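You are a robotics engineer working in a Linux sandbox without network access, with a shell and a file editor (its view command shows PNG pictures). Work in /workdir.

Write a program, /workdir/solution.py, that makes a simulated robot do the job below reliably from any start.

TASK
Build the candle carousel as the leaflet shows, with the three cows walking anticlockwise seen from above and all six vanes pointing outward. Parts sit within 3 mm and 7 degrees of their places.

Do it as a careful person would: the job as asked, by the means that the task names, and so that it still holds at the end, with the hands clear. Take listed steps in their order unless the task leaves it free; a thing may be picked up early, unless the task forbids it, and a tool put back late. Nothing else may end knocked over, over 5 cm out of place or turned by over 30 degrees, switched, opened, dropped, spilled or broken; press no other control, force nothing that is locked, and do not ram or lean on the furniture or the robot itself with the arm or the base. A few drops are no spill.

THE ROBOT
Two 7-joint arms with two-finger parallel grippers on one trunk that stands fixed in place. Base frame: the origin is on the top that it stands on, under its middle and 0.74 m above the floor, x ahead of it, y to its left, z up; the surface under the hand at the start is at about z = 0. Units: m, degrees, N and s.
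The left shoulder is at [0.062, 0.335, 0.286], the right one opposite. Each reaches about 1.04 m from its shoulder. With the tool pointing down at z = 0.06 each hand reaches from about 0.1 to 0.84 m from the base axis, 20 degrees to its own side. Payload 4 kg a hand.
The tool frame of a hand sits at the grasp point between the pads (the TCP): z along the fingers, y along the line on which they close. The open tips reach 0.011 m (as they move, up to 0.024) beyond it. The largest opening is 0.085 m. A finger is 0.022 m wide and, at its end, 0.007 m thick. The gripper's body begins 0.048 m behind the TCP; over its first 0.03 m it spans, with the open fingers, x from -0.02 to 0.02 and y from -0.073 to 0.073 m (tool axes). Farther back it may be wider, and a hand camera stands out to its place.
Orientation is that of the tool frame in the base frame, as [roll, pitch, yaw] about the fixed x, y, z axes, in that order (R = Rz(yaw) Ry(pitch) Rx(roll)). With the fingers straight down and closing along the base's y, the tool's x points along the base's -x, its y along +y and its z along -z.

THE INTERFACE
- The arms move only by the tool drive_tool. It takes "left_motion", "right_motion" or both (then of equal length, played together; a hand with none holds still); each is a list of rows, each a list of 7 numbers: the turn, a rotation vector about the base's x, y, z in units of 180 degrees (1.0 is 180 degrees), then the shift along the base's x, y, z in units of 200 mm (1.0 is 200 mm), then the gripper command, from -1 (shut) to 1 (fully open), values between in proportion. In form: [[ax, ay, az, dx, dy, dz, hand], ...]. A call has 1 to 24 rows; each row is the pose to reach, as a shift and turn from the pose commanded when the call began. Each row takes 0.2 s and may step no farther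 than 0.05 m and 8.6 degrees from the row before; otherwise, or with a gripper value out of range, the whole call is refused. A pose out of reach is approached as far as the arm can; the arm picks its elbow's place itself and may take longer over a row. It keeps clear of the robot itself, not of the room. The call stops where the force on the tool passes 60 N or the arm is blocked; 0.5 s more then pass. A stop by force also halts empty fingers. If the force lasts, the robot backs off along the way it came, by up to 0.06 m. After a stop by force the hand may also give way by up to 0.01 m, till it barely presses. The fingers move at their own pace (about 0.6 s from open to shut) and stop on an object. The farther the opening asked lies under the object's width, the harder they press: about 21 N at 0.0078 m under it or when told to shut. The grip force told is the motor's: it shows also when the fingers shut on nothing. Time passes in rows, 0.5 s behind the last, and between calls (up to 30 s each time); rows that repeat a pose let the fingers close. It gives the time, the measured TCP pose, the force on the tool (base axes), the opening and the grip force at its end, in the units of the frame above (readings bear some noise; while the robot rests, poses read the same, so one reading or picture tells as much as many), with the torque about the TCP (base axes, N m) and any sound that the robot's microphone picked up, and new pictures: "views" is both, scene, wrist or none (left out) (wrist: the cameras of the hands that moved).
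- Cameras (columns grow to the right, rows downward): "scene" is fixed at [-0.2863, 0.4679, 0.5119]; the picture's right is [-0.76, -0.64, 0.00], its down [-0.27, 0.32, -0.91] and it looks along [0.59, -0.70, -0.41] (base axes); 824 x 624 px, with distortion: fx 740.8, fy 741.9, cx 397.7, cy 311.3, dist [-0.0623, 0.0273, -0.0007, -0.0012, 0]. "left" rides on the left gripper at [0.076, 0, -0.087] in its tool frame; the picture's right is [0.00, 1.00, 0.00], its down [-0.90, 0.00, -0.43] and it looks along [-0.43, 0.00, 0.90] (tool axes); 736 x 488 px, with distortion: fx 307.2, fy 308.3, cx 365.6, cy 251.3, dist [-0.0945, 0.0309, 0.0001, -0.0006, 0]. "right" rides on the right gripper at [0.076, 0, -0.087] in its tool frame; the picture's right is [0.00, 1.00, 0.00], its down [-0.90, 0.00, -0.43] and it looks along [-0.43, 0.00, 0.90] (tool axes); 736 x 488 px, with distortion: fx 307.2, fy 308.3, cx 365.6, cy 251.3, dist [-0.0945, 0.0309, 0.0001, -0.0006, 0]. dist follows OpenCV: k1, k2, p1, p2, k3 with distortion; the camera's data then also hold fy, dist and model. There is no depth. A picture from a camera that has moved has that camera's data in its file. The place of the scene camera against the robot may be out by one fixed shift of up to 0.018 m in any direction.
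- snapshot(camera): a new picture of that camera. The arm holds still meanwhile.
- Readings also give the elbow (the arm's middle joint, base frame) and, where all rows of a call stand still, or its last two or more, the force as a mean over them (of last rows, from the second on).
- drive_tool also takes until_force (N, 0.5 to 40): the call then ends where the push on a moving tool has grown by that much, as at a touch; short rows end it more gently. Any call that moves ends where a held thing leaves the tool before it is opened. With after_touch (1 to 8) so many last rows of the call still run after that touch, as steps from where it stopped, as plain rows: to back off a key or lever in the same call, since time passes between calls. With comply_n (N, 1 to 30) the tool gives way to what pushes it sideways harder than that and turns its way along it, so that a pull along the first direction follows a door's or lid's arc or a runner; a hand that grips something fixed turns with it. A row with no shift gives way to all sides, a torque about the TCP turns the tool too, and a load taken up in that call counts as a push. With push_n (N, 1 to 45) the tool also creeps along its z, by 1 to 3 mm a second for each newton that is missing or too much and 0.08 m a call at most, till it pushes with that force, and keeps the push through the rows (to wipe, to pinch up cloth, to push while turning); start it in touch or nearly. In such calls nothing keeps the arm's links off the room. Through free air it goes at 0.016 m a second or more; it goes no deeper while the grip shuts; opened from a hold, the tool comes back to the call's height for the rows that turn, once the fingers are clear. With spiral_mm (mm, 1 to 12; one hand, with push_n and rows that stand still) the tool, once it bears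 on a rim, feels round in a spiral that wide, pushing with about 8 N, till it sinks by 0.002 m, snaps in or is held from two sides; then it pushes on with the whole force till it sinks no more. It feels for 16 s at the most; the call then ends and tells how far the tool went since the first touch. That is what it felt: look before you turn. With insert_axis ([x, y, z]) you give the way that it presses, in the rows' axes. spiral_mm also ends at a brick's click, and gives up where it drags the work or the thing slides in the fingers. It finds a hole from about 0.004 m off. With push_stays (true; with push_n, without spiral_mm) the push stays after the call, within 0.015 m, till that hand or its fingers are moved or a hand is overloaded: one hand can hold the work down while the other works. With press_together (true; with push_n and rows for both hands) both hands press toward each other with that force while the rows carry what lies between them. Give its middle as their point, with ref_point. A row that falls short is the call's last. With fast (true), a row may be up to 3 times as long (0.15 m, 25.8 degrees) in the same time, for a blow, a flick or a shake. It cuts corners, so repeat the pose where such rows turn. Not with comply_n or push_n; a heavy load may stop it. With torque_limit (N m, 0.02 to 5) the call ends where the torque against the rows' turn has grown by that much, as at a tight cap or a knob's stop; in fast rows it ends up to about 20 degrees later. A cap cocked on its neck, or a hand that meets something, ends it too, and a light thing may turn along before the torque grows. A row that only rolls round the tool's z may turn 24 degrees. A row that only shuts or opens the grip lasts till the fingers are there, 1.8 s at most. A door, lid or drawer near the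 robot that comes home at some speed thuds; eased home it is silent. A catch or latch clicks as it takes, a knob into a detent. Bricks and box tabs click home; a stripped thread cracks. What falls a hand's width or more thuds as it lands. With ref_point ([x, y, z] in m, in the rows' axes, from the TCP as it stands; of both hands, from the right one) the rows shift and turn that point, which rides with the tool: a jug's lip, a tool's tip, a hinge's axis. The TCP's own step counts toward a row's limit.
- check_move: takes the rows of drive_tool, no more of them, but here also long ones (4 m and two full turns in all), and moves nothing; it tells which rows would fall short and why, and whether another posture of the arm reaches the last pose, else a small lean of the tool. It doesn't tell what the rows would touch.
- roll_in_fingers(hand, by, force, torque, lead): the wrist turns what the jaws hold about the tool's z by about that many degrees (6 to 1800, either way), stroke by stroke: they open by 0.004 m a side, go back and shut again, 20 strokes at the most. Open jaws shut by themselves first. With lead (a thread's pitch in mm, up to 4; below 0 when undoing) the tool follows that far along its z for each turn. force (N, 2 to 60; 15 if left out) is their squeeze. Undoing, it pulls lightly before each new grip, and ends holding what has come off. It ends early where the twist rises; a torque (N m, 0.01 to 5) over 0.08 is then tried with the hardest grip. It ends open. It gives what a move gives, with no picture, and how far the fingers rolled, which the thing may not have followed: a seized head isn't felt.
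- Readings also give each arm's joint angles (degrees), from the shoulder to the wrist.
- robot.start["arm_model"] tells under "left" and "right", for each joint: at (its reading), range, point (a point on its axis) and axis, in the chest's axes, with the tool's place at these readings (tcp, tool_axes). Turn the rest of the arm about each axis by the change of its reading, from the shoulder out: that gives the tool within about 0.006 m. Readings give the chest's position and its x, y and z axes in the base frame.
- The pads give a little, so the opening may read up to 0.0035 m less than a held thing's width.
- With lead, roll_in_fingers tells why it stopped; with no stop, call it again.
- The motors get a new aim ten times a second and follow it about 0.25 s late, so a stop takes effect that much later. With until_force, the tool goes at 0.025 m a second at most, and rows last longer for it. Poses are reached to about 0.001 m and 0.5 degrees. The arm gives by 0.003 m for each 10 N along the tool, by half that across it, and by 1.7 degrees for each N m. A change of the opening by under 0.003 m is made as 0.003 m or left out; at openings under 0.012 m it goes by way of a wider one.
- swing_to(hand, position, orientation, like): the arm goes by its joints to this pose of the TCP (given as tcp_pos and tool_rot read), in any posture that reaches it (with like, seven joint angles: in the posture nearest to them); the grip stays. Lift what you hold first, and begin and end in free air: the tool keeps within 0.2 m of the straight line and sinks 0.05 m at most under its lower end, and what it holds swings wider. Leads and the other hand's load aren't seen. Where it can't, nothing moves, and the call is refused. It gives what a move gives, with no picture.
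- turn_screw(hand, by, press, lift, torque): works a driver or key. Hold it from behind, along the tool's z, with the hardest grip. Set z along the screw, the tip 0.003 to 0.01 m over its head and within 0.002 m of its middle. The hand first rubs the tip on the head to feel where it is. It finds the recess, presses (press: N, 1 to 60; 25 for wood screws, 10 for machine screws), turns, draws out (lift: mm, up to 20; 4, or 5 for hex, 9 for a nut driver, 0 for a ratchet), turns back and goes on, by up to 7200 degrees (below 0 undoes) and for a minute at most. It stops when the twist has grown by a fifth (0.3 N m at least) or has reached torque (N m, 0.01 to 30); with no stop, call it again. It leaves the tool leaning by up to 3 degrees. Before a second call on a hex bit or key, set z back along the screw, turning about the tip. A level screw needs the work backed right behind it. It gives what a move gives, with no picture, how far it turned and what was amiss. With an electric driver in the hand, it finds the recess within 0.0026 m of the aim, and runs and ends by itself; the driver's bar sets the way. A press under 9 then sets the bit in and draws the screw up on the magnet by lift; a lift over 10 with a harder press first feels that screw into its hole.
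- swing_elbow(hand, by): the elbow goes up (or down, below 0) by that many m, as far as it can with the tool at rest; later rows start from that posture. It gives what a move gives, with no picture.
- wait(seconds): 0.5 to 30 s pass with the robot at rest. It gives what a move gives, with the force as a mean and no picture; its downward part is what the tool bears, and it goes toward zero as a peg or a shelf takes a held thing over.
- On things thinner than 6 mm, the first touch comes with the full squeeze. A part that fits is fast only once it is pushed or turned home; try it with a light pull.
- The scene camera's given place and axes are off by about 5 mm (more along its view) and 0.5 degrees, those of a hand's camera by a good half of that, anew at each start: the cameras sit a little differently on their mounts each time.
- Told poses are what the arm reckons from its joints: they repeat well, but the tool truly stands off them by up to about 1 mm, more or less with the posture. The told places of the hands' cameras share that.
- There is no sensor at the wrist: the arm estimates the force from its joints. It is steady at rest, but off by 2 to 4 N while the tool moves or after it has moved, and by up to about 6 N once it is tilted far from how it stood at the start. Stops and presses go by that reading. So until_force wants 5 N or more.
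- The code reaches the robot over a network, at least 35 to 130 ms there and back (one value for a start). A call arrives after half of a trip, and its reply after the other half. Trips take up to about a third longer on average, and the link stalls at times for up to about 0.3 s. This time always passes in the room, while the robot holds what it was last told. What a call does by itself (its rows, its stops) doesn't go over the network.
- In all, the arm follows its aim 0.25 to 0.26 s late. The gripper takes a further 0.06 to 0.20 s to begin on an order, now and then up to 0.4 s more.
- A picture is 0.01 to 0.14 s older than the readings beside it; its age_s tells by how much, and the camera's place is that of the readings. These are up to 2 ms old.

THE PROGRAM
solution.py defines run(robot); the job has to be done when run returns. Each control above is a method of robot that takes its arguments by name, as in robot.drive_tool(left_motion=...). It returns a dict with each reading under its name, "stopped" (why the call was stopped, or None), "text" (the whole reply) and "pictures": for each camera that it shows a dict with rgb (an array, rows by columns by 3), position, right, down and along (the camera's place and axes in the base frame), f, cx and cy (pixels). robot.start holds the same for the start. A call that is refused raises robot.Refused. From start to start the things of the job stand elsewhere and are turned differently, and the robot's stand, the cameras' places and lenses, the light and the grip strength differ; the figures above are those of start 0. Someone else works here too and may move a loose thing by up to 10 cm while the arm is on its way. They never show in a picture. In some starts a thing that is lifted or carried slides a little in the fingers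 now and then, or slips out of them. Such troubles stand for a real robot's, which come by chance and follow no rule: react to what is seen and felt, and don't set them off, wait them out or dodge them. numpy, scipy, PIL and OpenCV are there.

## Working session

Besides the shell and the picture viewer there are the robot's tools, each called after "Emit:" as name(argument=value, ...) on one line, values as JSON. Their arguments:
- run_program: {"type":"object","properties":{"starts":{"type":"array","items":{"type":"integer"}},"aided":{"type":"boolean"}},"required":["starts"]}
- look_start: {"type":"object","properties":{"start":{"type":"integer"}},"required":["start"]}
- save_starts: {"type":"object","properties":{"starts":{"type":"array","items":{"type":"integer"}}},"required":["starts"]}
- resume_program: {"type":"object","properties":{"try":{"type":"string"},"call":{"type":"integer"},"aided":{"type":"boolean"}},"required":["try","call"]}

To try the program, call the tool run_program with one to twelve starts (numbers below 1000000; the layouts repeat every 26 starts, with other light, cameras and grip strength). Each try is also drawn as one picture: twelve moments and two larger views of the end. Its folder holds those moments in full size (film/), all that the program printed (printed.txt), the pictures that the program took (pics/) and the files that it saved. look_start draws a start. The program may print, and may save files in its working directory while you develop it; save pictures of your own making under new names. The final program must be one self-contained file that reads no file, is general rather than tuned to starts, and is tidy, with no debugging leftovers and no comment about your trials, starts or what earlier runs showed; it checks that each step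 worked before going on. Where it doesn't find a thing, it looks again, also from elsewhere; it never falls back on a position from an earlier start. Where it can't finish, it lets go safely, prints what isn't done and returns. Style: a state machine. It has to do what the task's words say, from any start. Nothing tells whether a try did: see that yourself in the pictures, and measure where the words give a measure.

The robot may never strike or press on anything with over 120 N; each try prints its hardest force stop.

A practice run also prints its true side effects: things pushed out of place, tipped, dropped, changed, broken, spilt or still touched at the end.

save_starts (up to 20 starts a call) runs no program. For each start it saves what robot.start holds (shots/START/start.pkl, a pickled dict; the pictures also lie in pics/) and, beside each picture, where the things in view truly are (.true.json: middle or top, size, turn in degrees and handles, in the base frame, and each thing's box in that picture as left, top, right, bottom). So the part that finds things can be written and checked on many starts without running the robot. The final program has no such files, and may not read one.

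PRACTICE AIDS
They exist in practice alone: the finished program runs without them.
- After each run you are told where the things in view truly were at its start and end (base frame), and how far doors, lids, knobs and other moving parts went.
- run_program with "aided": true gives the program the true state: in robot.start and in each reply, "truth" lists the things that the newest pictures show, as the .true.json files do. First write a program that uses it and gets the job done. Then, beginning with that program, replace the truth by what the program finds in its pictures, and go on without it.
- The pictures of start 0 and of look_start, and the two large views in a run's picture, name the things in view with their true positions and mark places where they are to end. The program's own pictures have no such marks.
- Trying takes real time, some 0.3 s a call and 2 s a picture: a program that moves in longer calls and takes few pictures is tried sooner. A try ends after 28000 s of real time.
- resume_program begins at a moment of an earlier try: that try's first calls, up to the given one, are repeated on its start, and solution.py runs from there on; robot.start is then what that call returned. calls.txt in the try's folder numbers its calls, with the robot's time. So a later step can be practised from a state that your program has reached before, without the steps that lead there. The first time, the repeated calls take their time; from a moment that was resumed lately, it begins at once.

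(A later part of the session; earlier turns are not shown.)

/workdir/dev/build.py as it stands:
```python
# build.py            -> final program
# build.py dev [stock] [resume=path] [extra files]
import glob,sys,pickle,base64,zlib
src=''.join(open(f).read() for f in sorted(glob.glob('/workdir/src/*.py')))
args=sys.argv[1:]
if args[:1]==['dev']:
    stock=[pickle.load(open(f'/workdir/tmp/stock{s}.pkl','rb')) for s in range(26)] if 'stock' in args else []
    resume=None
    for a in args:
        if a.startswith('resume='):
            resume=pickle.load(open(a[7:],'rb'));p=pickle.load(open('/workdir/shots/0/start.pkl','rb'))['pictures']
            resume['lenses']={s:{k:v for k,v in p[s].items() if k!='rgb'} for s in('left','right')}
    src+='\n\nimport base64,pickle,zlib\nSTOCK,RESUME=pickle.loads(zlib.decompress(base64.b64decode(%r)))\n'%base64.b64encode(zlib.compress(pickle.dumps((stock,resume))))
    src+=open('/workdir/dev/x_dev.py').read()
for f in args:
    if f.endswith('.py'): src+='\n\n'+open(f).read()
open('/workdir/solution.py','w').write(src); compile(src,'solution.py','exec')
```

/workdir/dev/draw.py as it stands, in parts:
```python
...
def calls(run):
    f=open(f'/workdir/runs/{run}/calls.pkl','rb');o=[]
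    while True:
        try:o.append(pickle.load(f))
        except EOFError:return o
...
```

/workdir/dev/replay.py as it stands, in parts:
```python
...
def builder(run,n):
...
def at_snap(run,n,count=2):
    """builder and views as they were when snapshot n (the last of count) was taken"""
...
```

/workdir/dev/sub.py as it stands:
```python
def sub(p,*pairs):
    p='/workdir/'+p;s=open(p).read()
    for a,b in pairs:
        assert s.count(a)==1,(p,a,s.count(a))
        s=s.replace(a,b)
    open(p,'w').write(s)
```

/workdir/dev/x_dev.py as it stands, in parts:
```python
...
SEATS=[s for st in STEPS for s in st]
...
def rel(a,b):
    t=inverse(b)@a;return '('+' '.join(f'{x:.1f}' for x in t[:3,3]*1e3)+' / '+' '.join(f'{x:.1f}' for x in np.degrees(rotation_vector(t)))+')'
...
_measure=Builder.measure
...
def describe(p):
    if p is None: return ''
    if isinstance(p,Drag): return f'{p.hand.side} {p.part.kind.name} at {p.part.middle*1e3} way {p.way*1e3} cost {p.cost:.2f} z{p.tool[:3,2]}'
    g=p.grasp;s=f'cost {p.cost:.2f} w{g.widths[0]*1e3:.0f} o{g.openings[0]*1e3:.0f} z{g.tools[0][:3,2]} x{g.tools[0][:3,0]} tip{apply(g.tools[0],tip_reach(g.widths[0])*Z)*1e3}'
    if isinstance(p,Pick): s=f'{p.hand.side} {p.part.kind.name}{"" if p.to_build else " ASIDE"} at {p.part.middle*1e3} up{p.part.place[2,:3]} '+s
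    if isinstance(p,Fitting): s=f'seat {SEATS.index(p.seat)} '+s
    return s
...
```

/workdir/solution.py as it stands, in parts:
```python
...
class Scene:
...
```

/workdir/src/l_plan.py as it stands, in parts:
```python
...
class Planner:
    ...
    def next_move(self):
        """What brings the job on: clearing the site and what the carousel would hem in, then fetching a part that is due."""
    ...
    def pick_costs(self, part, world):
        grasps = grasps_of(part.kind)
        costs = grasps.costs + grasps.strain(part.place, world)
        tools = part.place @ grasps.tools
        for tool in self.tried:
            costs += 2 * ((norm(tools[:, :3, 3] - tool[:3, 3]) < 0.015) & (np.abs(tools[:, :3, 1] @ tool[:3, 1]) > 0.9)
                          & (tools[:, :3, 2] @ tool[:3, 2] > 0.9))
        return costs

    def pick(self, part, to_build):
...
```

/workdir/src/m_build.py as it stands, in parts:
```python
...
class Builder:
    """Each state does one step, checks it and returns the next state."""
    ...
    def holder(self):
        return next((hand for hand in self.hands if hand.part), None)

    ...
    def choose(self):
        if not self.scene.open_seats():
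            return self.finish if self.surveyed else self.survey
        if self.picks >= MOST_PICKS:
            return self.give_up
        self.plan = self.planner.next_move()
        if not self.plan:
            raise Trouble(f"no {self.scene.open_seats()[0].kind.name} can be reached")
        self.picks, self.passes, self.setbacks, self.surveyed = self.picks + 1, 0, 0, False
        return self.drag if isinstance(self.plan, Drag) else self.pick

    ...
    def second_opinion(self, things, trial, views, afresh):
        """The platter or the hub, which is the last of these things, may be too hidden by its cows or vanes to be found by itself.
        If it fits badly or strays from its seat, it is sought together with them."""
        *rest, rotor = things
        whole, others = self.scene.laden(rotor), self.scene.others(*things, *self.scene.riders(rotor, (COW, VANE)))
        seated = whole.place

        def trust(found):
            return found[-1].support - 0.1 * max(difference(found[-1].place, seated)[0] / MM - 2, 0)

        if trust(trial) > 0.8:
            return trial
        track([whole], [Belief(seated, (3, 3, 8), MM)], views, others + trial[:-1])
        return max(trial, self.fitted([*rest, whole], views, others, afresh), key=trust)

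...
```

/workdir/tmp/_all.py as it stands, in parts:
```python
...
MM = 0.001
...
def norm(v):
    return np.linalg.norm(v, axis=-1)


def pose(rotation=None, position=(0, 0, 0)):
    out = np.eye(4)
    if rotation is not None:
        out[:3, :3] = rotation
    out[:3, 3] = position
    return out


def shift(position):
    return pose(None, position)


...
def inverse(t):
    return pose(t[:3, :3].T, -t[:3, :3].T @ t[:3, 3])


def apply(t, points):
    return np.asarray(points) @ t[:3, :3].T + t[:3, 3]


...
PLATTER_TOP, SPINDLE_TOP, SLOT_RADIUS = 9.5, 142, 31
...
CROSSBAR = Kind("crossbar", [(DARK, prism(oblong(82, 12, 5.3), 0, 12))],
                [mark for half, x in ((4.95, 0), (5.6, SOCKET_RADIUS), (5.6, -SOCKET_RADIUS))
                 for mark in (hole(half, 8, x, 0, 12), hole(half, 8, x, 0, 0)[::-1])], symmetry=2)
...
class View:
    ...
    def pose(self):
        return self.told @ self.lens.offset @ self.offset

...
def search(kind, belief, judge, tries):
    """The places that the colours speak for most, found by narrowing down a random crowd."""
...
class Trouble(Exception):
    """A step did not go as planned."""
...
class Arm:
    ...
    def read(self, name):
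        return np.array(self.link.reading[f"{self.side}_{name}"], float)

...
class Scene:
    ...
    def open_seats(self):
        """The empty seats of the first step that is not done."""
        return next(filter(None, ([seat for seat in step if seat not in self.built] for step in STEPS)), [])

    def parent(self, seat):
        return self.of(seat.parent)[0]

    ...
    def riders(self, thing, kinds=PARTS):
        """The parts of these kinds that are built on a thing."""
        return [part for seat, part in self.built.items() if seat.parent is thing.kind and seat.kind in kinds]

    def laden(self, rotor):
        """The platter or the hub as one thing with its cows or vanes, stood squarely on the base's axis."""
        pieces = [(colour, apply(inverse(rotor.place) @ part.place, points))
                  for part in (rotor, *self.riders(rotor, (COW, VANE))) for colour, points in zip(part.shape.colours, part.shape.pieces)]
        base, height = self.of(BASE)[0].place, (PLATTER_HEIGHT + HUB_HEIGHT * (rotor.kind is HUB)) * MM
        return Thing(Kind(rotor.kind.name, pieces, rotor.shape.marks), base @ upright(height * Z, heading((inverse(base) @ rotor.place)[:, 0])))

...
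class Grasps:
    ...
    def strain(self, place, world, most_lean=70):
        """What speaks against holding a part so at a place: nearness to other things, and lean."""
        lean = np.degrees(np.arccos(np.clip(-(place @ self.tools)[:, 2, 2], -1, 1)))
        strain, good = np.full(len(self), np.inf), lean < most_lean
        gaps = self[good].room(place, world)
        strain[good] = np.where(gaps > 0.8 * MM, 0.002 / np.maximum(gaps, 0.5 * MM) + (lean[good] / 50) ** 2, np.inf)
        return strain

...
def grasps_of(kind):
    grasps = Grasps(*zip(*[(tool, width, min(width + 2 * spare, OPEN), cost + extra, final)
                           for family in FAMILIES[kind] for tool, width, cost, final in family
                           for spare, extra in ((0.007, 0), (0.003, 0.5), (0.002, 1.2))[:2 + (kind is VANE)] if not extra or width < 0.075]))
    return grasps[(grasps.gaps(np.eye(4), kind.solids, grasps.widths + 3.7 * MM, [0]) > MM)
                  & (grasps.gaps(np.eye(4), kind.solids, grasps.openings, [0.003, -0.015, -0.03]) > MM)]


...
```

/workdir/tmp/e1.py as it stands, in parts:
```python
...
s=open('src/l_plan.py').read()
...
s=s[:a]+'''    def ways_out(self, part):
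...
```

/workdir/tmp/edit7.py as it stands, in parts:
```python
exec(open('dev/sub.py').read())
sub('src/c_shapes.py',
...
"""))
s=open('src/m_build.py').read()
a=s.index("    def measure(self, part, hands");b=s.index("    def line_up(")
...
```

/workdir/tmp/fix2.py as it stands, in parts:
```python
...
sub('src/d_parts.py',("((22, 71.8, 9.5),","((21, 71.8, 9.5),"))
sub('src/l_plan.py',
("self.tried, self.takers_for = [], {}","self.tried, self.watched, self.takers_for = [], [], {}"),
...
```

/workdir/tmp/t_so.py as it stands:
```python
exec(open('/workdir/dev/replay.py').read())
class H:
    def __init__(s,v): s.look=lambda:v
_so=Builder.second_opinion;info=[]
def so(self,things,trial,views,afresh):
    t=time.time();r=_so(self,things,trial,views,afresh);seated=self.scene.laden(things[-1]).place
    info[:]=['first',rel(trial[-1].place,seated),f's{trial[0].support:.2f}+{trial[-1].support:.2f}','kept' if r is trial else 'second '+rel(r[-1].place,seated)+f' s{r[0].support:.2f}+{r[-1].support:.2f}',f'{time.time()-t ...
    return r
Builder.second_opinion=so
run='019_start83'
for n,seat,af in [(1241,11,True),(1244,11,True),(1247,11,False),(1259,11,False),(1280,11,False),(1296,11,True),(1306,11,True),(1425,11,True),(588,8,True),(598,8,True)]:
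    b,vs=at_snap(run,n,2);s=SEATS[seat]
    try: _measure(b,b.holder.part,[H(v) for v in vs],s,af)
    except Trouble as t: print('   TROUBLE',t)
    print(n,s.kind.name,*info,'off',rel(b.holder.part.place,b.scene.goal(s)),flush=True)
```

```bash
cd /workdir && export OPENBLAS_NUM_THREADS=1 && python3 - <<'EOF'
exec(open('dev/sub.py').read())
sub('src/m_build.py',("views, others + trial[:-1])","views, others + trial[:-1], views[1:])"))
EOF
python3 dev/build.py && cat > tmp/t_so3.py <<'EOF'
exec(open('/workdir/dev/replay.py').read())
import re
cases=[]
for f in sorted(glob.glob('/workdir/runs/01[89]_start*/log.txt')):
    L=open(f).read().splitlines();seat=None
    for i,l in enumerate(L):
        m=re.search(r'CARRY seat (\d+)',l)
        if m: seat=int(m[1])
        m=re.search(r'ENTER (vane|cow|hub|crossbar) (\d)',l)
        if m:
            j=i-1
            while 'step' in L[j]: j-=1
            cases.append((f.split('/')[3],int(L[j][1:].split()[0]),seat,'rim' in l,int(m[2])))
class H:
    def __init__(s,v): s.look=lambda:v
_so=Builder.second_opinion;info=[]
def so(self,things,trial,views,afresh):
    t=time.time();r=_so(self,things,trial,views,afresh);info[:]=[trial,r,time.time()-t,self.scene.laden(things[-1]).place]
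    return r
Builder.second_opinion=so
out=[]
for run,n,seat,rim,gate in cases[int(sys.argv[1])::2]:
    b,vs=at_snap(run,n,2);seat=SEATS[seat];sc=b.scene;part=b.holder.part
    try: _measure(b,part,[H(v) for v in vs],seat,False)
    except Trouble: print(run,n,'TROUBLE')
    def miss(tr):
        g=tr[1].place@seat.offset
        if seat.kind is CROSSBAR and gate==0: g=pose(g[:3,:3],apply(tr[2].place,SPINDLE_TOP*MM*Z))
        g=g@shift((inverse(g)@tr[0].place)[2,3]*Z*0+ (seat.depth*Z if not(seat.kind is CROSSBAR and gate==0) else 0*Z))
        c=seat.corners.mean(0)
        return (apply(tr[0].place,c*(seat.kind is not CROSSBAR))-apply(g,c*(seat.kind is not CROSSBAR)))[:2]*1e3
    a,r,t,seated=info
    out.append((seat.kind.name,rim,r is a,norm(miss(a)),norm(miss(r)),a[-1].support,r[-1].support,t))
    if r is not a and (rim or norm(miss(a)-miss(r))>.5): print(run[1:],n,seat.kind.name,gate,len(sc.riders(sc.parent(seat))),'rim' if rim else 'IN ',miss(a),f's{a[-1].support:.2f}',rel(a[-1].place,seated),'->',miss(r),f's{r[-1].support:.2f}',rel(r[-1].place,seated),flush=True)
    pickle.dump(out,open(f'/workdir/tmp/comp{sys.argv[1]}.pkl','wb'))
EOF
(timeout 560 python3 tmp/t_so3.py 0 > tmp/o0.txt 2>&1 &  timeout 560 python3 tmp/t_so3.py 1 > tmp/o1.txt 2>&1; wait); cat tmp/o0.txt tmp/o1.txt; python3 - <<'EOF'
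import pickle,numpy as np
o=pickle.load(open('tmp/comp0.pkl','rb'))+pickle.load(open('tmp/comp1.pkl','rb'))
for k in ('cow','crossbar','hub','vane'):
    r=[x for x in o if x[0]==k and not x[1]];ch=[x for x in r if not x[2]]
    print(k,len(r),'changed',len(ch),'mean miss all',np.mean([x[3] for x in r]).round(2),np.mean([x[4] for x in r]).round(2),'changed only',ch and (np.mean([x[3] for x in ch]).round(2),np.mean([x[4] for x in ch]).round(2)),'time',np.mean([x[7] for x in r]).round(2))
EOF
```

```text
18_start65 356 cow 0 2 rim [0.01 0.3 ] s0.70 (-0.3 -2.2 -0.2 / 1.2 0.5 0.0) -> [-0.2   0.11] s0.75 (-0.3 -2.4 0.5 / 0.1 -0.0 -0.6)
18_start70 1012 vane 0 3 rim [-0.2  -0.28] s0.71 (-1.8 0.4 -0.3 / -0.0 0.0 0.1) -> [-0.09 -0.49] s0.80 (-1.2 0.9 -0.8 / 0.4 -0.7 -0.4)
18_start70 1035 vane 0 3 rim [-0.63 -0.63] s0.76 (-1.5 0.1 -0.1 / -0.1 0.1 -0.0) -> [-0.42 -0.97] s0.80 (-1.1 0.7 -0.9 / 0.4 -0.7 -0.3)
19_start79 214 cow 0 0 IN  [-0.51  0.15] s0.57 (-0.8 -1.5 0.1 / -3.2 1.9 -0.1) -> [-0.5   0.89] s0.75 (-0.3 -0.7 1.1 / -0.4 0.2 1.0)
19_start83 1280 vane 0 5 rim [ 1.73 -0.04] s0.52 (-1.5 -5.1 -11.7 / 4.0 4.7 -0.2) -> [-1.64 -2.24] s0.58 (-0.3 -3.1 -2.2 / -1.5 3.6 -4.3)
18_start65 375 cow 0 2 IN  [0.4  0.04] s0.58 (-0.2 -2.3 -1.3 / 1.1 0.6 -0.0) -> [ 0.56 -0.71] s0.81 (-0.3 -2.1 0.2 / -0.3 -0.1 -0.4)
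18_start70 993 vane 0 3 rim [ 0.17 -0.35] s0.75 (-1.6 0.2 -0.2 / 0.2 0.1 -0.0) -> [ 0.34 -0.64] s0.79 (-1.2 0.7 -0.8 / 0.3 -0.7 -0.2)
18_start70 1019 vane 0 3 rim [0.67 0.42] s0.71 (-1.7 0.4 -0.1 / -0.0 0.0 -0.2) -> [0.84 0.11] s0.82 (-1.2 0.9 -0.4 / 0.4 -0.8 -0.4)
18_start70 1048 vane 0 3 rim [-0.14  0.61] s0.76 (-1.5 -0.0 -0.2 / -0.2 -0.0 0.5) -> [0.1  0.48] s0.80 (-1.1 0.5 -0.6 / 0.3 -0.6 -0.0)
19_start79 190 cow 0 0 rim [1.74 0.67] s0.59 (-0.4 -0.7 -0.4 / -2.7 1.6 1.3) -> [ 0.29 -0.4 ] s0.78 (-0.1 -0.1 0.8 / -0.4 0.2 -1.4)
19_start83 191 cow 0 0 rim [-0.4  -0.42] s0.67 (-1.4 -2.5 -1.5 / 0.0 -1.9 0.1) -> [-1.13 -1.16] s0.82 (-1.6 -2.6 0.0 / -0.0 -0.1 -1.7)
19_start83 1259 vane 0 5 rim [-0.22  0.08] s0.56 (0.4 -1.0 -3.9 / 5.1 0.6 -0.7) -> [-0.9  -1.66] s0.61 (0.8 -0.6 -0.5 / 2.0 -0.7 -0.8)
cow 72 changed 6 mean miss all 0.28 0.3 changed only (np.float64(0.3), np.float64(0.49)) time 0.11
crossbar 48 changed 0 mean miss all 0.45 0.45 changed only [] time 0.02
hub 24 changed 0 mean miss all 0.34 0.34 changed only [] time 0.02
vane 144 changed 3 mean miss all 0.29 0.29 changed only (np.float64(0.52), np.float64(0.49)) time 0.05
```

```bash
cd /workdir && export OPENBLAS_NUM_THREADS=1 && timeout 200 python3 tmp/t_so.py | cut -c1-200; grep -v step runs/019_start87/log.txt | grep -E "PICK|TROUBLE|DRAG|sight|STOPPED" | tail -42 | cut -c1-210
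```

```text
1241 vane first (1.0 -1.1 -0.3 / 0.9 -1.8 -1.1) s0.67+0.58 second (1.1 -0.7 -0.3 / 2.4 -1.3 0.2) s0.66+0.83 1.1s off (-0.9 -0.1 36.8 / -1.6 -0.5 -0.3)
1244 vane first (0.7 -0.7 -1.2 / 2.9 -1.2 0.9) s0.84+0.67 second (0.5 -0.8 -0.4 / 2.4 -1.2 1.3) s0.82+0.81 1.3s off (0.6 -0.1 19.7 / 2.4 2.8 -1.4)
1247 vane first (0.8 -0.5 -1.3 / 4.1 -0.4 -0.3) s0.81+0.62 second (0.9 -0.7 -0.0 / 2.4 -1.2 0.3) s0.83+0.83 0.8s off (-0.4 -0.1 12.2 / 0.8 -0.6 -0.4)
1259 vane first (0.4 -1.0 -3.9 / 5.1 0.6 -0.7) s0.82+0.56 second (0.8 -0.6 -0.5 / 2.0 -0.7 -0.8) s0.81+0.61 1.2s off (-1.8 -1.1 10.4 / 0.9 -1.8 -0.1)
1280 vane first (-1.5 -5.1 -11.7 / 4.0 4.7 -0.2) s0.83+0.52 second (-0.3 -3.1 -2.2 / -1.5 3.6 -4.3) s0.81+0.58 1.8s off (-3.2 -1.5 11.0 / 1.6 -4.2 4.1)
1296 vane first (-1.3 -5.9 -12.8 / 4.0 3.9 2.0) s0.85+0.45 second (0.0 -1.0 -1.2 / 3.1 0.0 -4.6) s0.86+0.57 0.8s off (-1.9 -1.9 37.7 / 3.7 1.9 4.0)
1306 vane first (-1.3 -5.2 -12.0 / 4.3 5.2 -0.8) s0.87+0.48 second (0.3 -1.2 -1.0 / 2.6 -0.7 -4.3) s0.86+0.65 0.7s off (-1.8 -2.8 37.5 / 4.6 1.6 3.8)
1425 vane first (-3.0 -4.3 -11.5 / 3.5 5.3 -1.2) s0.61+0.39 second (-0.4 0.3 0.5 / 1.8 -1.8 -2.7) s0.75+0.56 1.9s off (0.0 -5.8 37.2 / 7.4 0.4 2.0)
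588 crossbar first (0.3 -1.1 -1.9 / 0.8 -0.5 0.0) s0.86+0.43 second (-0.8 0.7 -0.7 / -0.2 0.3 0.3) s0.87+0.75 1.4s off (-0.8 3.2 52.5 / 0.2 0.2 -0.1)
598 crossbar first (-0.1 -0.2 -0.5 / 2.7 -1.5 0.0) s0.77+0.67 second (-0.8 0.6 -0.7 / -0.8 0.5 0.3) s0.72+0.75 2.0s off (-0.8 3.0 51.6 / 0.0 -0.6 -0.2)
[466 993s 1096r]   sight cow (-0.1 -0.3 0.2 / -0.6 -1.0 0.6) s0.80/c0.59 s0.58/c0.16
[564 1169s 1329r] PICK right pillar at [ 443.55 -310.31   82.51] up[0.01 0.   1.  ] cost 0.61 w18 o32 z[ 0.  0. -1.] x[-1.  0.  0.] tip[ 0.  0. 95.]
[576 1204s 1351r]   sight pillar (-0.4 -0.2 -0.3 / -0.1 0.1 0.2) s0.80/c0.92
[625 1252s 1418r] PICK left pillar at [ 437.89 -254.46   82.63] up[ 0. -0.  1.] cost 1.09 w18 o32 z[ 0.  0. -1.] x[-0.71 -0.71  0.  ] tip[ 0.  0. 95.]
[635 1274s 1430r]   sight pillar (-0.6 -0.1 -0.0 / -0.1 0.0 -0.2) s0.80/c0.86
[684 1324s 1501r] PICK left candle at [ 301.89 -320.95   44.86] up[-0.01  0.01  1.  ] cost 0.79 w14 o28 z[ 0.  0. -1.] x[-0.71 -0.71  0.  ] tip[ 0.  0. 26.]
[691 1344s 1514r]   sight candle (-0.1 -0.5 0.8 / -0.9 -0.5 -0.1) s0.79/c0.56 s0.73/c0.69
[731 1391s 1578r] PICK right candle at [ 361.92 -318.59   44.75] up[-0.01 -0.01  1.  ] cost 1.21 w14 o28 z[ 0.  0. -1.] x[ 0.87 -0.5   0.  ] tip[ 0.  0. 26.]
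[738 1408s 1589r]   sight candle (-0.4 0.8 0.5 / 0.5 -0.3 0.1) s0.78/c0.54 s0.74/c0.62
[786 1454s 1658r] PICK left crossbar at [321.64 132.54   7.65] up[0. 0. 1.] cost 1.43 w24 o38 z[ 0.  0. -1.] x[-1.  0.  0.] tip[0.  0.  2.5]
[793 1472s 1668r]   sight crossbar (0.1 0.4 -1.3 / -1.3 -0.5 0.1) s0.88/c0.77
[852 1526s 1759r] PICK left vane ASIDE at [ 379.62 -111.28   12.04] up[0.16 0.99 0.02] cost 10.82 w21 o27 z[-0.26 -0.97  0.  ] x[-0.97  0.26  0.  ] tip[-5.86 -2.57  1.9 ]
[858 1538s 1770r]   sight vane (0.1 -0.0 -0.7 / 0.0 -0.0 0.1) s0.80/c0.91 s0.56/c0.47 s0.47/c0.84
[860 1544s 1773r]   STOPPED drive_tool stopped in row 10 (left hand): the force on the tool changed by as much as was asked; the commanded pose now lies on the row's line, as far along as the tool got  
[861 1545s 1775r]   STOPPED drive_tool stopped in row 2 (left hand): the force on the tool changed by as much as was asked; the commanded pose now lies on the row's line, as far along as the tool got  
[861 1545s 1775r] TROUBLE the left hand met something
[913 1675s 1919r] PICK left hub at [132.46  20.34  13.29] up[-0.    0.01  1.  ] cost 0.90 w54 o68 z[-0.22 -0.13 -0.97] x[ 0.84  0.48 -0.26] tip[ 0.45  0.26 14.43]
[917 1695s 1929r]   sight hub (0.0 -0.4 0.4 / -0.0 -0.0 -0.0) s0.88/c0.96 s0.83/c0.98
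[921 1704s 1934r] TROUBLE the hub slipped in the left hand
[922 1704s 1935r]   STOPPED drive_tool stopped in row 1 (left hand): the held thing left the tool; the commanded pose is now the measured one  
[974 1829s 2059r] PICK left hub at [161.48  10.85  13.34] up[-0.    0.01  1.  ] cost 0.50 w54 o68 z[ 0.  0. -1.] x[ 0. -1.  0.] tip[ 0.   0.  14.5]
[979 1852s 2071r]   sight hub (-0.4 -0.6 0.7 / -0.1 0.1 0.1) s0.94/c0.86 s0.91/c0.88
[1023 1902s 2219r] PICK left vane at [419.01  16.04  30.87] up[ 0.   -0.01  1.  ] cost 1.16 w10 o24 z[ 0.  0. -1.] x[1. 0. 0.] tip[6.25 0.   5.75]
[1030 1938s 2236r]   sight vane (-0.7 -0.4 -0.2 / -1.7 0.7 0.1) s0.87/c0.98 s0.70/c0.94 s0.68/c0.93
[1071 1989s 2402r] PICK right vane at [ 185.37 -264.66    9.96] up[ 0.09 -0.96  0.25] cost 6.17 w2 o16 z[-0.26  0.85  0.45] x[-0.97 -0.23 -0.12] tip[56.55 -5.12  7.48]
[1078 2027s 2455r]   sight vane (0.1 -1.1 -0.7 / 0.6 -0.6 1.2) s0.86/c0.54 s0.57/c0.15 s0.66/c0.34
[1082 2034s 2458r]   STOPPED drive_tool stopped in row 3 (right hand): the held thing left the tool; the commanded pose is now the measured one  
[1082 2034s 2458r] TROUBLE the vane slipped in the right hand
[1144 2168s 2602r] PICK right vane at [ 122.37 -153.92    9.63] up[ 0.09 -0.96  0.26] cost 9.50 w2 o8 z[-0.87  0.44  0.23] x[-0.5  -0.76 -0.41] tip[60.2  -2.65  8.79]
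[1151 2207s 2621r]   sight vane (0.8 -0.5 -0.4 / -0.1 -0.3 0.2) s0.79/c0.66 s0.56/c0.16 s0.60/c0.35
[1215 2286s 2729r] PICK left vane at [172.19 175.44   9.34] up[-0.    0.29 -0.96] cost 9.57 w10 o24 z[-0.  0.  1.] x[-1.  0. -0.] tip[6.25 0.   6.75]
[1221 2314s 2743r]   sight vane (0.8 -0.5 0.1 / -1.2 0.3 -0.2) s0.81/c0.97 s0.73/c0.88 s0.73/c0.87
[1290 2419s 2870r] PICK right vane at [425.48 257.52  11.72] up[ 0.1  -0.96  0.25] cost 6.93 w2 o16 z[0.26 0.85 0.45] x[-0.97  0.23  0.12] tip[53.45 -5.12  7.48]
[1296 2447s 2883r]   sight vane (-0.8 0.9 -1.1 / 0.4 0.1 -0.2) s0.84/c0.82 s0.50/c0.28 s0.58/c0.46
[1358 2533s 2992r] PICK left vane at [ 179.84 -257.71    8.41] up[-0.13 -0.73  0.67] cost 11.99 w16 o30 z[ 0.5   0.68 -0.53] x[-0.87  0.39 -0.31] tip[18.43 -1.1   7.06]
[1364 2558s 3004r]   sight vane (0.7 0.4 0.0 / -0.3 -0.3 -0.2) s0.81/c0.97 s0.51/c0.70 s0.52/c0.81
[1441 2697s 3155r] DRAG right vane at [ 379.54 -111.39   12.8 ] way [-25.  -43.3   0. ] cost 4.54 z[-0.22  0.22 -0.95]
[1448 2729s 3172r]   sight vane (-0.6 -0.6 -0.0 / 0.7 -0.4 -0.0) s0.85/c0.58 s0.60/c-0.25 s0.62/c0.20
[1460 2746s 3183r]   sight vane (0.0 0.0 0.0 / 0.0 0.0 0.0) s0.55/c0.44 s0.58/c0.43 s0.47/c0.51 s0.49/c0.74
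[1460 2746s 3183r] TROUBLE the vane is not where it was expected
[1512 2865s 3275r] PICK left vane at [ 380.76 -112.26   13.17] up[0.17 0.99 0.03] cost 12.90 w21 o25 z[ 0.26 -0.97  0.  ] x[-0.97 -0.26  0.  ] tip[ 5.35 -0.64  1.9 ]
[1517 2894s 3290r]   sight vane (-0.0 -0.2 -0.1 / 0.8 -0.4 -0.1) s0.88/c0.60 s0.55/c0.50 s0.55/c0.50
```

```bash
cd /workdir && cat src/j_grasps.py
```

```text
# ------------------------------------------------------------------ ways to hold a part

STAND_OFF = 0.05
ROUND = range(0, 360, 15)


def patch(x, y, z):
    """Points spread over a face or line; each coordinate is a number or a range in millimetres."""
    spans = [np.linspace(*span, 5) if np.ndim(span) else [span] for span in (x, y, z)]
    return MM * np.array(list(itertools.product(*spans)), float)


def pinch(one, other, closing, back, pitches=ROUND, turns=(0,), final=False, cost=0.0, depths=(-2, 0.5, 3, 6, 10), sides=(-9, -5, 0, 5, 9)):
    """Grasps in which the pads close along an axis on two faces. The hand stands toward back, pitched about
    that axis; the point between the faces lies so many millimetres deep and aside on the pads."""
    middle, width = (one.mean(0) + other.mean(0)) / 2, round(abs((one.mean(0) - other.mean(0)) @ closing), 4)
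    tip, grasps = tip_reach(width), []
    for pitch, sign, depth, side in itertools.product(pitches, (1, -1), depths, sides):
        z = -apply(turn(closing, pitch), back)
        tool = frame(z, sign * np.cross(closing, z), middle) @ shift((side * MM, 0, depth * MM - tip))
        held = min(np.minimum(tip - seen[:, 2], 0.011 - np.abs(seen[:, 0])).max() for seen in (apply(inverse(tool), face) for face in (one, other)))
        if held > 2.4 * MM:
            grasps += [(turn(Z, degrees) @ tool, width, cost + np.interp(held / MM, (2.4, 4.5, 7), (2, 0.5, 0)) + 0.03 * abs(side), final) for degrees in turns]
    return grasps


def across(axis, half, x, y, z):
    """Two faces that lie so far to either side of a patch."""
    return patch(x, y, z) + half * MM * axis, patch(x, y, z) - half * MM * axis, axis


def root_edges(degrees):
    """The two long edges of a vane's root that the pads meet when they close at this roll, and the direction of the hand."""
    closing = apply(turn(X, degrees), Y)
    corner = np.sign(closing) * [0, 4.8, 6.2]
    return *(patch((1, 19), sign * corner[1], 6.2 + sign * corner[2]) for sign in (1, -1)), closing, np.cross(X, closing)


HALF, SLOPES = range(0, 180, 15), (-135, -120, -90, -60, -45, 45, 60, 90, 120, 135)
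FAMILIES = {
    PLATTER: [pinch(*across(Y, 4, 0, 0, (106, 130)), Z, [0], HALF, True, 0, [18], [0]),
              pinch(*across(Y, 4, 0, 0, (90, 120)), Z, [-60, -40, -20, 20, 40, 60], HALF[::2], True, 0.5, [5, 12], [0]),
              pinch(*across(Y, 4, 0, 0, (40, 60)), Z, [-90, -60, 60, 90], HALF[::2], False, 1, [8], [0])],
    COW: [pinch(patch(23.4, (-4, 4), 22.7), patch(-18.7, (-4, 4), (19, 24)), X, Z, final=True),
          pinch(*across(Y, 6, (-14, 6), 0, (15, 25)), Z, final=True, cost=0.2, depths=(3, 8, 12), sides=(-5, 0, 5)),
          pinch(patch(14.2, (-5, 5), 1.4), patch(-20.8, (-5, 5), 1.4), X, Z, cost=0.6, sides=(-7, 0, 7)),
          pinch(*across(Y, 6.9, (-14, 8), 0, 1.4), -Z, range(-60, 61, 15), cost=0.8, depths=(3, 6), sides=[0]),
          pinch(patch((-5, 5), (-2, 2), 28), patch((-5, 5), (-2, 2), -9), Z, Y, cost=0.8, depths=(3, 6), sides=[0])],
    PILLAR: [pinch(*across(Y, 9, 0, 0, (98, 112)), Z, range(-20, 21, 10), HALF, True, 0, [10], [0]),
             pinch(*across(Y, 7, 0, 0, (45, 70)), Z, SLOPES, HALF[::2], True, 0.5, (0.5, 4, 8), (-5, 0, 5))],
    CANDLE: [pinch(*across(Y, 7, 0, 0, (28, 48)), Z, range(-30, 31, 15), HALF, True, 0, [12], [0]),
             pinch(*across(Y, 7, 0, 0, (22, 46)), Z, SLOPES, HALF[::2], True, 0.5, (0.5, 4, 8), (-5, 0, 5))],
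    CROSSBAR: [pinch(*across(Y, 12, (x - 9, x + 9), 0, (2, 10)), Z, final=True, cost=abs(x) / 60, depths=(0.5, 3.5), sides=[0])
               for x in (-40, -20, 0, 20, 40)]
    + [pinch(*across(Z, 6, (x - 9, x + 9), (-9, 9), 6), Y, cost=1, depths=(-2, 6), sides=[0]) for x in (-30, 30)],
    HUB: [pinch(*across(X, 27, 0, (-9, 9), (3, 22)), Z, turns=(0, 60, 120), final=True, depths=(-2, 2, 7), sides=(-5, 0, 5)),
          pinch(*across(Z, 12.5, (-20, 20), (-20, 20), 12.5), X, ROUND[::2], cost=1, depths=(-10, 0), sides=[0])],
    VANE: [pinch(*across(Y, 4.8, (-3, 15.5), 0, (1.5, 11)), Z, final=True, depths=(0.5, 3, 5), sides=(-6, -3, 0, 3, 6)),
           pinch(apply(BLADE, patch(71.8, (-9, 9), 0)), patch(-4.9, (-3.5, 3.5), (2, 11)), X, Z, cost=0.3),
           pinch(patch((-2, 2), (-2, 2), 12.4), patch((-2, 2), (-2, 2), -8.6), Z, Y, cost=0.6, depths=(2, 4), sides=(-5, 0, 5)),
           pinch(*across(Z, 6.2, (8, 24), (-4, 4), 6.2), Y, cost=0.6, depths=(0.5, 3), sides=(-2, 0)),
           pinch(*across(X, 3, 0, (-2, 2), (-7.5, -2)), Z, cost=2.2, depths=(0.5, 3), sides=(-8, -4, 0, 4, 8)),
           pinch(*(apply(BLADE, patch((46, 64), (-12, 12), z)) for z in (1, -1)), BLADE[:3, 2], BLADE[:3, 1],
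                 cost=0.8, depths=(-6, 0, 6), sides=[0]),
           pinch(*across(Y, 4.8, (16, 32), 0, (1, 5)), -Z, range(-45, 46, 15), cost=1, depths=(1, 2.5), sides=(-4, 0, 4))]
    + [pinch(*root_edges(roll), [side + pitch for side in (0, 180) for pitch in range(-45, 46, 15)],
             cost=1.2 if roll == 52 else 1.8, depths=(3, 5, 7), sides=(-8, -4, 0, 4, 8)) for roll in (18, 35, 52, 72, 110, 128, 155)]}


class Grasps:
    """Ways to hold a part: tool poses in its frame, the widths held and opened to, and which can build it in."""

    def __init__(self, *columns):
        self.columns = self.tools, self.widths, self.openings, self.costs, self.final = [np.asarray(column) for column in columns]

    def __getitem__(self, chosen):
        return Grasps(*(column[np.atleast_1d(chosen)] for column in self.columns))

    def __len__(self):
        return len(self.costs)

    def __add__(self, other):
        return Grasps(*map(np.concatenate, zip(self.columns, other.columns)))

    def best(self, costs, each, most=1000):
        """The indices of the cheapest grasps, with only so many from each direction."""
        ways = np.column_stack([self.tools[:, :3, 1:3].reshape(-1, 6).round(2), 10 * self.widths]) + 0.0
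        ways, counts, chosen = np.unique(ways, axis=0, return_inverse=True)[1].ravel(), collections.Counter(), []
        for i in np.argsort(costs, kind="stable")[:np.isfinite(costs).sum()]:
            counts[ways[i]] += 1
            if counts[ways[i]] <= each:
                chosen.append(i)
        return np.array(chosen[:most], int)

    def gaps(self, place, world, openings, steps):
        """The least gap of the hand to the world, at these steps along the tool."""
        gaps = np.full(len(self), 0.012)
        for opening, step in itertools.product(np.unique(openings), steps):
            which = np.flatnonzero((openings == opening) & (gaps > -0.002))
            gaps[which] = np.minimum(gaps[which], clearance(hand_solids(opening), place @ self.tools[which] @ shift(step * Z), world, 0.012))
        return gaps

    def room(self, place, world):
        """The least gap of the hand while it comes, shuts and lifts, or the other way round."""
        return np.min([self.gaps(place, world, self.openings, [0, -0.02, -STAND_OFF]), self.gaps(place, world, self.widths, [0]),
                       self.gaps(shift(0.025 * Z) @ place, world, self.widths, [0])], 0)

    def strain(self, place, world, most_lean=70):
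        """What speaks against holding a part so at a place: nearness to other things, and lean."""
        lean = np.degrees(np.arccos(np.clip(-(place @ self.tools)[:, 2, 2], -1, 1)))
        strain, good = np.full(len(self), np.inf), lean < most_lean
        gaps = self[good].room(place, world)
        strain[good] = np.where(gaps > 0.8 * MM, 0.002 / np.maximum(gaps, 0.5 * MM) + (lean[good] / 50) ** 2, np.inf)
        return strain

    def building(self, kind, place, world):
        """The strain of building a part in at a place, and more as far as it is hidden there from the hand's camera."""
        strain, marks = self.strain(place, world, 55), apply(shift(0.012 * Z) @ place, kind.shape.patches[0][::6])
        hiding = Hulls.around(world.only(norm(world.poses[:, :3, 3] - place[:3, 3]) < 0.16))
        for i in np.flatnonzero(np.isfinite(strain)):
            strain[i] += 3 * hiding.hide(marks, apply(shift(0.012 * Z) @ place @ self.tools[i], CAMERA[:3, 3]), MM).mean()
        return strain

    def passing(self, takers):
        """What speaks against passing the part from each of these grasps to each of the takers."""
        strain = np.full((len(self), len(takers)), np.inf)
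        for i, (tool, opening) in enumerate(zip(self.tools, self.openings)):
            apart = np.degrees(np.arccos(np.clip(takers.tools[:, :3, 2] @ tool[:3, 2], -1, 1)))
            good = np.flatnonzero(apart > 65)
            giver = join([hand_solids(self.widths[i]), hand_solids(opening), finger_solids(opening).at(shift(-0.02 * Z))]).at(tool)
            gaps = np.minimum(takers[good].gaps(np.eye(4), giver, takers.openings[good], [0, -0.02, -STAND_OFF]),
                              takers[good].gaps(np.eye(4), giver, takers.widths[good], [0]))
            strain[i, good] = np.where(gaps > 3 * MM, 0.008 / np.maximum(gaps, MM) + ((apart[good] - 100) / 80) ** 2, np.inf)
        return strain


@functools.cache
def grasps_of(kind):
    grasps = Grasps(*zip(*[(tool, width, min(width + 2 * spare, OPEN), cost + extra, final)
                           for family in FAMILIES[kind] for tool, width, cost, final in family
                           for spare, extra in ((0.007, 0), (0.003, 0.5), (0.002, 1.2))[:2 + (kind is VANE)] if not extra or width < 0.075]))
    return grasps[(grasps.gaps(np.eye(4), kind.solids, grasps.widths + 3.7 * MM, [0]) > MM)
                  & (grasps.gaps(np.eye(4), kind.solids, grasps.openings, [0.003, -0.015, -0.03]) > MM)]
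```

```bash
cd /workdir && grep -v step runs/019_start87/log.txt | sed -n '/^\[1512 /,$p' | grep -E "PICK|TROUBLE|DRAG|sight|STOPPED|END" | cut -c1-190; python3 - <<'EOF'
import pickle,numpy as np
np.set_printoptions(precision=3,suppress=True)
f=open('runs/019_start87/calls.pkl','rb')
while True:
    try: n,name,k,r=pickle.load(f)
    except EOFError: break
    if 858<=n<=862 or 1517<=n<=1521: print(n,name,len(k.get('left_motion',[])),r.get('left_tcp_pos'),r.get('left_tool_rot'),r.get('left_wrist_force'),r.get('left_torque'),r.get('left_joint angles'),(r.get('stopped') or '')[:30])
EOF
```

```text
[1512 2865s 3275r] PICK left vane at [ 380.76 -112.26   13.17] up[0.17 0.99 0.03] cost 12.90 w21 o25 z[ 0.26 -0.97  0.  ] x[-0.97 -0.26  0.  ] tip[ 5.35 -0.64  1.9 ]
[1517 2894s 3290r]   sight vane (-0.0 -0.2 -0.1 / 0.8 -0.4 -0.1) s0.88/c0.60 s0.55/c0.50 s0.55/c0.50
[1649 3195s 3548r] END 16
858 snapshot 0 None None None None None 
859 drive_tool 7 [0.3679, -0.1411, 0.0763] [-179.2, -5.4, -101.5] [1.3, 1.4, 1.8] [-0.26, 0.11, 0.04] [43.1, 47.0, -20.7, 84.1, 16.1, 47.4, 34.0] 
860 drive_tool 10 [0.3687, -0.145, 0.0365] [-179.3, -5.4, -101.6] [1.0, 2.7, 3.1] [-0.33, -0.06, 0.02] [43.9, 50.9, -19.6, 84.6, 17.2, 43.1, 33.2] stopped in row 10 (left hand):
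861 drive_tool 2 [0.3687, -0.145, 0.0367] [-178.8, -5.5, -101.6] [1.2, 1.6, 2.1] [-0.13, -0.04, -0.09] [44.2, 50.6, -19.3, 85.0, 17.5, 42.5, 32.9] stopped in row 2 (left hand): 
862 drive_tool 7 [0.3682, -0.1371, 0.1166] [-178.7, -5.6, -101.6] [0.9, 0.1, -0.6] [-0.1, -0.12, -0.42] [42.2, 43.2, -21.9, 83.3, 15.3, 51.6, 34.6] 
1517 snapshot 0 None None None None None 
1518 drive_tool 17 [0.3632, -0.1685, 0.0746] [-179.2, 24.8, -102.4] [2.0, 0.9, 0.5] [-0.08, -0.08, 0.14] [65.8, 65.8, -1.9, 43.4, 16.5, 91.0, 33.0] 
1519 drive_tool 10 [0.3702, -0.1483, 0.0306] [-179.0, 24.7, -102.3] [1.5, -1.2, 1.3] [-0.11, -0.41, 0.1] [64.5, 66.2, -1.8, 51.0, 17.1, 82.8, 31.8] 
1520 drive_tool 2 [0.3695, -0.1481, 0.0302] [-179.0, 24.7, -102.3] [1.2, 0.6, 2.1] [-0.05, -0.48, 0.19] [64.6, 66.2, -1.8, 51.3, 17.1, 82.6, 31.7] 
1521 drive_tool 3 [0.3687, -0.1483, 0.0601] [-179.1, 24.6, -102.3] [0.1, 1.8, -1.6] [-0.21, -0.34, -0.05] [64.5, 63.8, -2.0, 50.7, 17.0, 85.5, 32.4] 
```

```bash
cd /workdir && grep -v step runs/019_start87/log.txt | sed -n '1,/^\[564 /p' | grep -E "PICK|TROUBLE|DRAG|END" | cut -c1-190; for r in 019_start79 019_start88 018_start56; do echo $r; grep -v step runs/$r/log.txt | grep -B5 "met something" | cut -c1-170; done; grep -n "def slide" -A22 src/h_arm.py; grep -n "def drive" -A22 src/h_arm.py
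```

```text
[51 130s 353r] PICK left vane ASIDE at [324.64 -14.08  24.06] up[0. 0. 1.] cost 0.66 w10 o24 z[ 0.  0. -1.] x[1. 0. 0.] tip[6.25 0.   3.25]
[72 187s 396r] PICK left vane ASIDE at [ 379.39 -111.42   11.38] up[0.16 0.99 0.02] cost 2.86 w21 o27 z[-0.26 -0.97  0.  ] x[ 0.97 -0.26  0.  ] tip[-5.35 -0.64  1.9 ]
[78 201s 405r] TROUBLE the left hand met something
[127 320s 498r] PICK left vane ASIDE at [ 379.62 -111.29   11.55] up[0.16 0.99 0.02] cost 4.83 w21 o27 z[-0.26 -0.97  0.  ] x[ 0.97 -0.26  0.  ] tip[-5.35 -0.64  1.9 ]
[133 337s 508r] TROUBLE the left hand met something
[184 452s 602r] PICK left vane ASIDE at [ 379.66 -111.38   11.73] up[0.16 0.99 0.02] cost 6.85 w21 o27 z[-0.26 -0.97  0.  ] x[ 0.97 -0.26  0.  ] tip[-5.35 -0.64  1.9 ]
[190 471s 614r] TROUBLE the left hand met something
[243 594s 703r] PICK right vane ASIDE at [ 379.7  -111.28   11.72] up[0.16 0.99 0.02] cost 9.02 w21 o27 z[-0.26 -0.97  0.  ] x[ 0.97 -0.26  0.  ] tip[-5.35 -0.64  1.9 ]
[252 620s 715r] TROUBLE the right hand met something
[306 741s 823r] PICK left platter at [311.66  99.54  91.14] up[-0.12 -0.12  0.98] cost 0.60 w8 o22 z[ 0.  0. -1.] x[ 0.71 -0.71  0.  ] tip[  0.   0. 100.]
[360 808s 900r] PICK left cow at [154.85 -70.2   20.23] up[ 0.01 -0.01  1.  ] cost 0.86 w42 o56 z[ 0.    0.26 -0.97] x[ 0.   -0.97 -0.26] tip[ 2.35 -3.28 15.01]
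[405 878s 994r] PICK left cow at [ 97.16 -69.39  20.18] up[0.02 0.01 1.  ] cost 1.91 w12 o26 z[ 0.5   0.   -0.87] x[0.87 0.   0.5 ] tip[-6.83  0.   14.9 ]
[456 957s 1078r] PICK right cow at [ 368.08 -346.18   20.35] up[ 0.   -0.01  1.  ] cost 10.27 w42 o56 z[ 0.  0. -1.] x[0. 1. 0.] tip[ 2.35 -9.   16.1 ]
019_start79
[1001 1457s 2303r] CHOOSE 
[1001 1457s 2380r] PICK left vane at [159.78 182.32   9.51] up[ 0.09 -0.96  0.26] cost 8.14 w2 o8 z[-0.    0.88  0.47] x[-1. -0. -0.] tip[55.   0.  10.2]
[1008 1488s 2397r]   sight vane (0.2 -1.2 -0.0 / -0.2 -0.7 0.3) s0.84/c0.65 s0.47/c0.19 s0.56/c0.50
[1010 1492s 2398r]   STOPPED drive_tool stopped in row 10 (left hand): the force on the tool changed by as much as was asked; the commanded pose now lies on the row's lin
[1011 1493s 2399r]   STOPPED drive_tool stopped in row 2 (left hand): the force on the tool changed by as much as was asked; the commanded pose now lies on the row's line
[1011 1493s 2399r] TROUBLE the left hand met something
019_start88
[432 711s 1029r] CHOOSE 
[432 711s 1031r] PICK right pillar at [249.    12.06  30.77] up[-0.07  1.    0.  ] cost 2.82 w14 o28 z[-0.   -0.71 -0.71] x[ 0.    0.71 -0.71] tip[-0.   -5.66 51.84]
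[440 730s 1041r]   sight pillar (1.0 0.4 -1.4 / 0.5 -0.0 4.8) s0.69/c0.91
[442 735s 1043r]   STOPPED drive_tool stopped in row 10 (right hand): the force on the tool changed by as much as was asked; the commanded pose now lies on the row's line
[443 736s 1044r]   STOPPED drive_tool stopped in row 2 (right hand): the force on the tool changed by as much as was asked; the commanded pose now lies on the row's line,
[443 736s 1044r] TROUBLE the right hand met something
018_start56
[183 343s 769r] CHOOSE 
[183 343s 818r] PICK right cow at [ 307.9  -235.23    6.22] up[ 0.01  1.   -0.04] cost 7.19 w35 o41 z[ 0.   -0.97 -0.26] x[ 0.    0.26 -0.97] tip[-3.3   1.33 -5.49]
[189 368s 849r]   sight cow (0.1 0.8 0.0 / -0.1 0.6 1.4) s0.81/c0.91 s0.58/c0.33
[191 372s 853r]   STOPPED drive_tool stopped in row 10 (right hand): the force on the tool changed by as much as was asked; the commanded pose now lies on the row's line,
[192 373s 855r]   STOPPED drive_tool stopped in row 2 (right hand): the force on the tool changed by as much as was asked; the commanded pose now lies on the row's line, 
[192 373s 855r] TROUBLE the right hand met something
214:    def slide(self, target, pace=0.025, **options):
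215-        """Move the tool straight to a pose, so many metres to a row."""
216-        start = self.aim
217-        distance, angle = difference(start, target)
218-        count = math.ceil(max(distance / pace, angle / 6, 1e-3))
219-        rows = [between(start, target, k / count) for k in range(1, count + 1)]
220-        for i in range(0, count, 24):
221-            stopped = self.drive(rows[i:i + 24], **options)
222-            if stopped:
223-                return stopped
224-        return None
225-
226-    def set_fingers(self, opening):
227-        self.opening = float(np.clip(opening, 0, OPEN))
228-        self.drive([self.aim] * 2)
229-
230-
231-class Link:
232-    """The robot's interface, with the newest readings kept."""
233-
234-    def __init__(self, robot):
235-        self.robot, self.reading = robot, dict(robot.start)
236-
202:    def drive(self, targets, **options):
203-        """One call that passes these poses, one to a row; tells why it stopped, if it did."""
204-        grip = 2 * self.opening / OPEN - 1
205-        rows = [[*(rotation_vector(t @ inverse(self.aim)) / np.pi).tolist(),
206-                 *((t[:3, 3] - self.aim[:3, 3]) / 0.2).tolist(), grip] for t in targets]
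207-        stopped = self.link.call("drive_tool", **{self.side + "_motion": rows}, **options)["stopped"]
208-        self.aim = targets[-1]
209-        self.moved()
210-        if stopped or difference(self.tool, self.aim)[0] > 0.004:
211-            self.aim = self.tool
212-        return stopped
213-
214-    def slide(self, target, pace=0.025, **options):
215-        """Move the tool straight to a pose, so many metres to a row."""
216-        start = self.aim
217-        distance, angle = difference(start, target)
218-        count = math.ceil(max(distance / pace, angle / 6, 1e-3))
219-        rows = [between(start, target, k / count) for k in range(1, count + 1)]
220-        for i in range(0, count, 24):
221-            stopped = self.drive(rows[i:i + 24], **options)
222-            if stopped:
223-                return stopped
224-        return None
```

```bash
cd /workdir && export OPENBLAS_NUM_THREADS=1 && python3 - <<'EOF'
exec(open('dev/sub.py').read())
sub('src/l_plan.py',("""        grasps = grasps_of(part.kind)
        costs = grasps.costs + grasps.strain(part.place, world)
        tools = part.place @ grasps.tools
        for tool in self.tried:
            costs += 2 * ((norm(tools[:, :3, 3] - tool[:3, 3]) < 0.015) & (np.abs(tools[:, :3, 1] @ tool[:3, 1]) > 0.9)
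                          & (tools[:, :3, 2] @ tool[:3, 2] > 0.9))
        return costs
""","""        \"\"\"What speaks against each grasp. One that has been tried at this very place is shunned, and after two tries ruled out.\"\"\"
        grasps = grasps_of(part.kind)
        tools = part.place @ grasps.tools
        tries = sum((norm(tools[:, :3, 3] - tool[:3, 3]) < 0.015) & (np.abs(tools[:, :3, 1] @ tool[:3, 1]) > 0.9)
                    & (tools[:, :3, 2] @ tool[:3, 2] > 0.9) for tool in self.tried)
        return grasps.costs + grasps.strain(part.place, world) + np.where(tries < 2, 4 * tries, np.inf)
"""))
sub('src/m_build.py',("""        if not self.plan:
            raise Trouble(f"no {self.scene.open_seats()[0].kind.name} can be reached")
""","""        if not self.plan:
            self.planner.tried.clear()
            raise Trouble(f"no {self.scene.open_seats()[0].kind.name} can be reached")
"""))
EOF
python3 dev/build.py; cat dev/rehearse.sh; grep -n "tried" src/*.py; cat > tmp/t_tried.py <<'EOF'
exec(open('/workdir/dev/replay.py').read())
run='019_start87'
ns=sorted(int(f[-8:-4]) for f in glob.glob(f'/workdir/runs/{run}/state*.pkl'));n=max(m for m in ns if m<=72)
b=builder(run,n)
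for k in range(7):
    t=time.time();p=b.planner.next_move();print(k,type(p).__name__,describe(p),f'{time.time()-t:.0f}s',flush=True)
    if not isinstance(p,Pick) or p.to_build: break
    b.planner.tried.append(p.part.place@p.grasp.tools[0])
EOF
timeout 500 python3 tmp/t_tried.py
```

```text
#!/bin/bash
# rehearse layouts on two cores
export OPENBLAS_NUM_THREADS=1; cd /workdir
printf '%s\n' "$@" | xargs -P2 -I{} sh -c 'python3 dev/t_fake.py {} > tmp/fk{}.txt 2>&1'
for s in "$@"; do tr '\n' ' ' < tmp/fk$s.txt; echo; done
src/l_plan.py:34:        self.tried, self.watched, self.takers_for = [], [], {}
src/l_plan.py:111:        """What speaks against each grasp. One that has been tried at this very place is shunned, and after two tries ruled out."""
src/l_plan.py:115:                    & (tools[:, :3, 2] @ tool[:3, 2] > 0.9) for tool in self.tried)
src/m_build.py:66:            self.planner.tried.clear()
src/m_build.py:92:        self.planner.tried.append(tool)
0 Pick left vane ASIDE at [ 379.39 -111.42   11.38] up[0.16 0.99 0.02] cost 2.86 w21 o27 z[-0.26 -0.97  0.  ] x[ 0.97 -0.26  0.  ] tip[-5.35 -0.64  1.9 ] 2s
1 Pick left vane ASIDE at [ 379.39 -111.42   11.38] up[0.16 0.99 0.02] cost 6.86 w21 o27 z[-0.26 -0.97  0.  ] x[ 0.97 -0.26  0.  ] tip[-5.35 -0.64  1.9 ] 1s
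2 Drag left vane at [ 379.39 -111.42   11.38] way [-25.  -43.3   0. ] cost 4.28 z[ 0. -0. -1.] 3s
```

```bash
cd /workdir && rm -rf tmp/src_bak7 && cp -r src tmp/src_bak7 && cat tmp/x_run.py && python3 dev/build.py dev tmp/x_run.py && grep -c "SKEW\|skew" solution.py
```

```text
DEV_TROUBLES=12;STEPLOG=False
0
```

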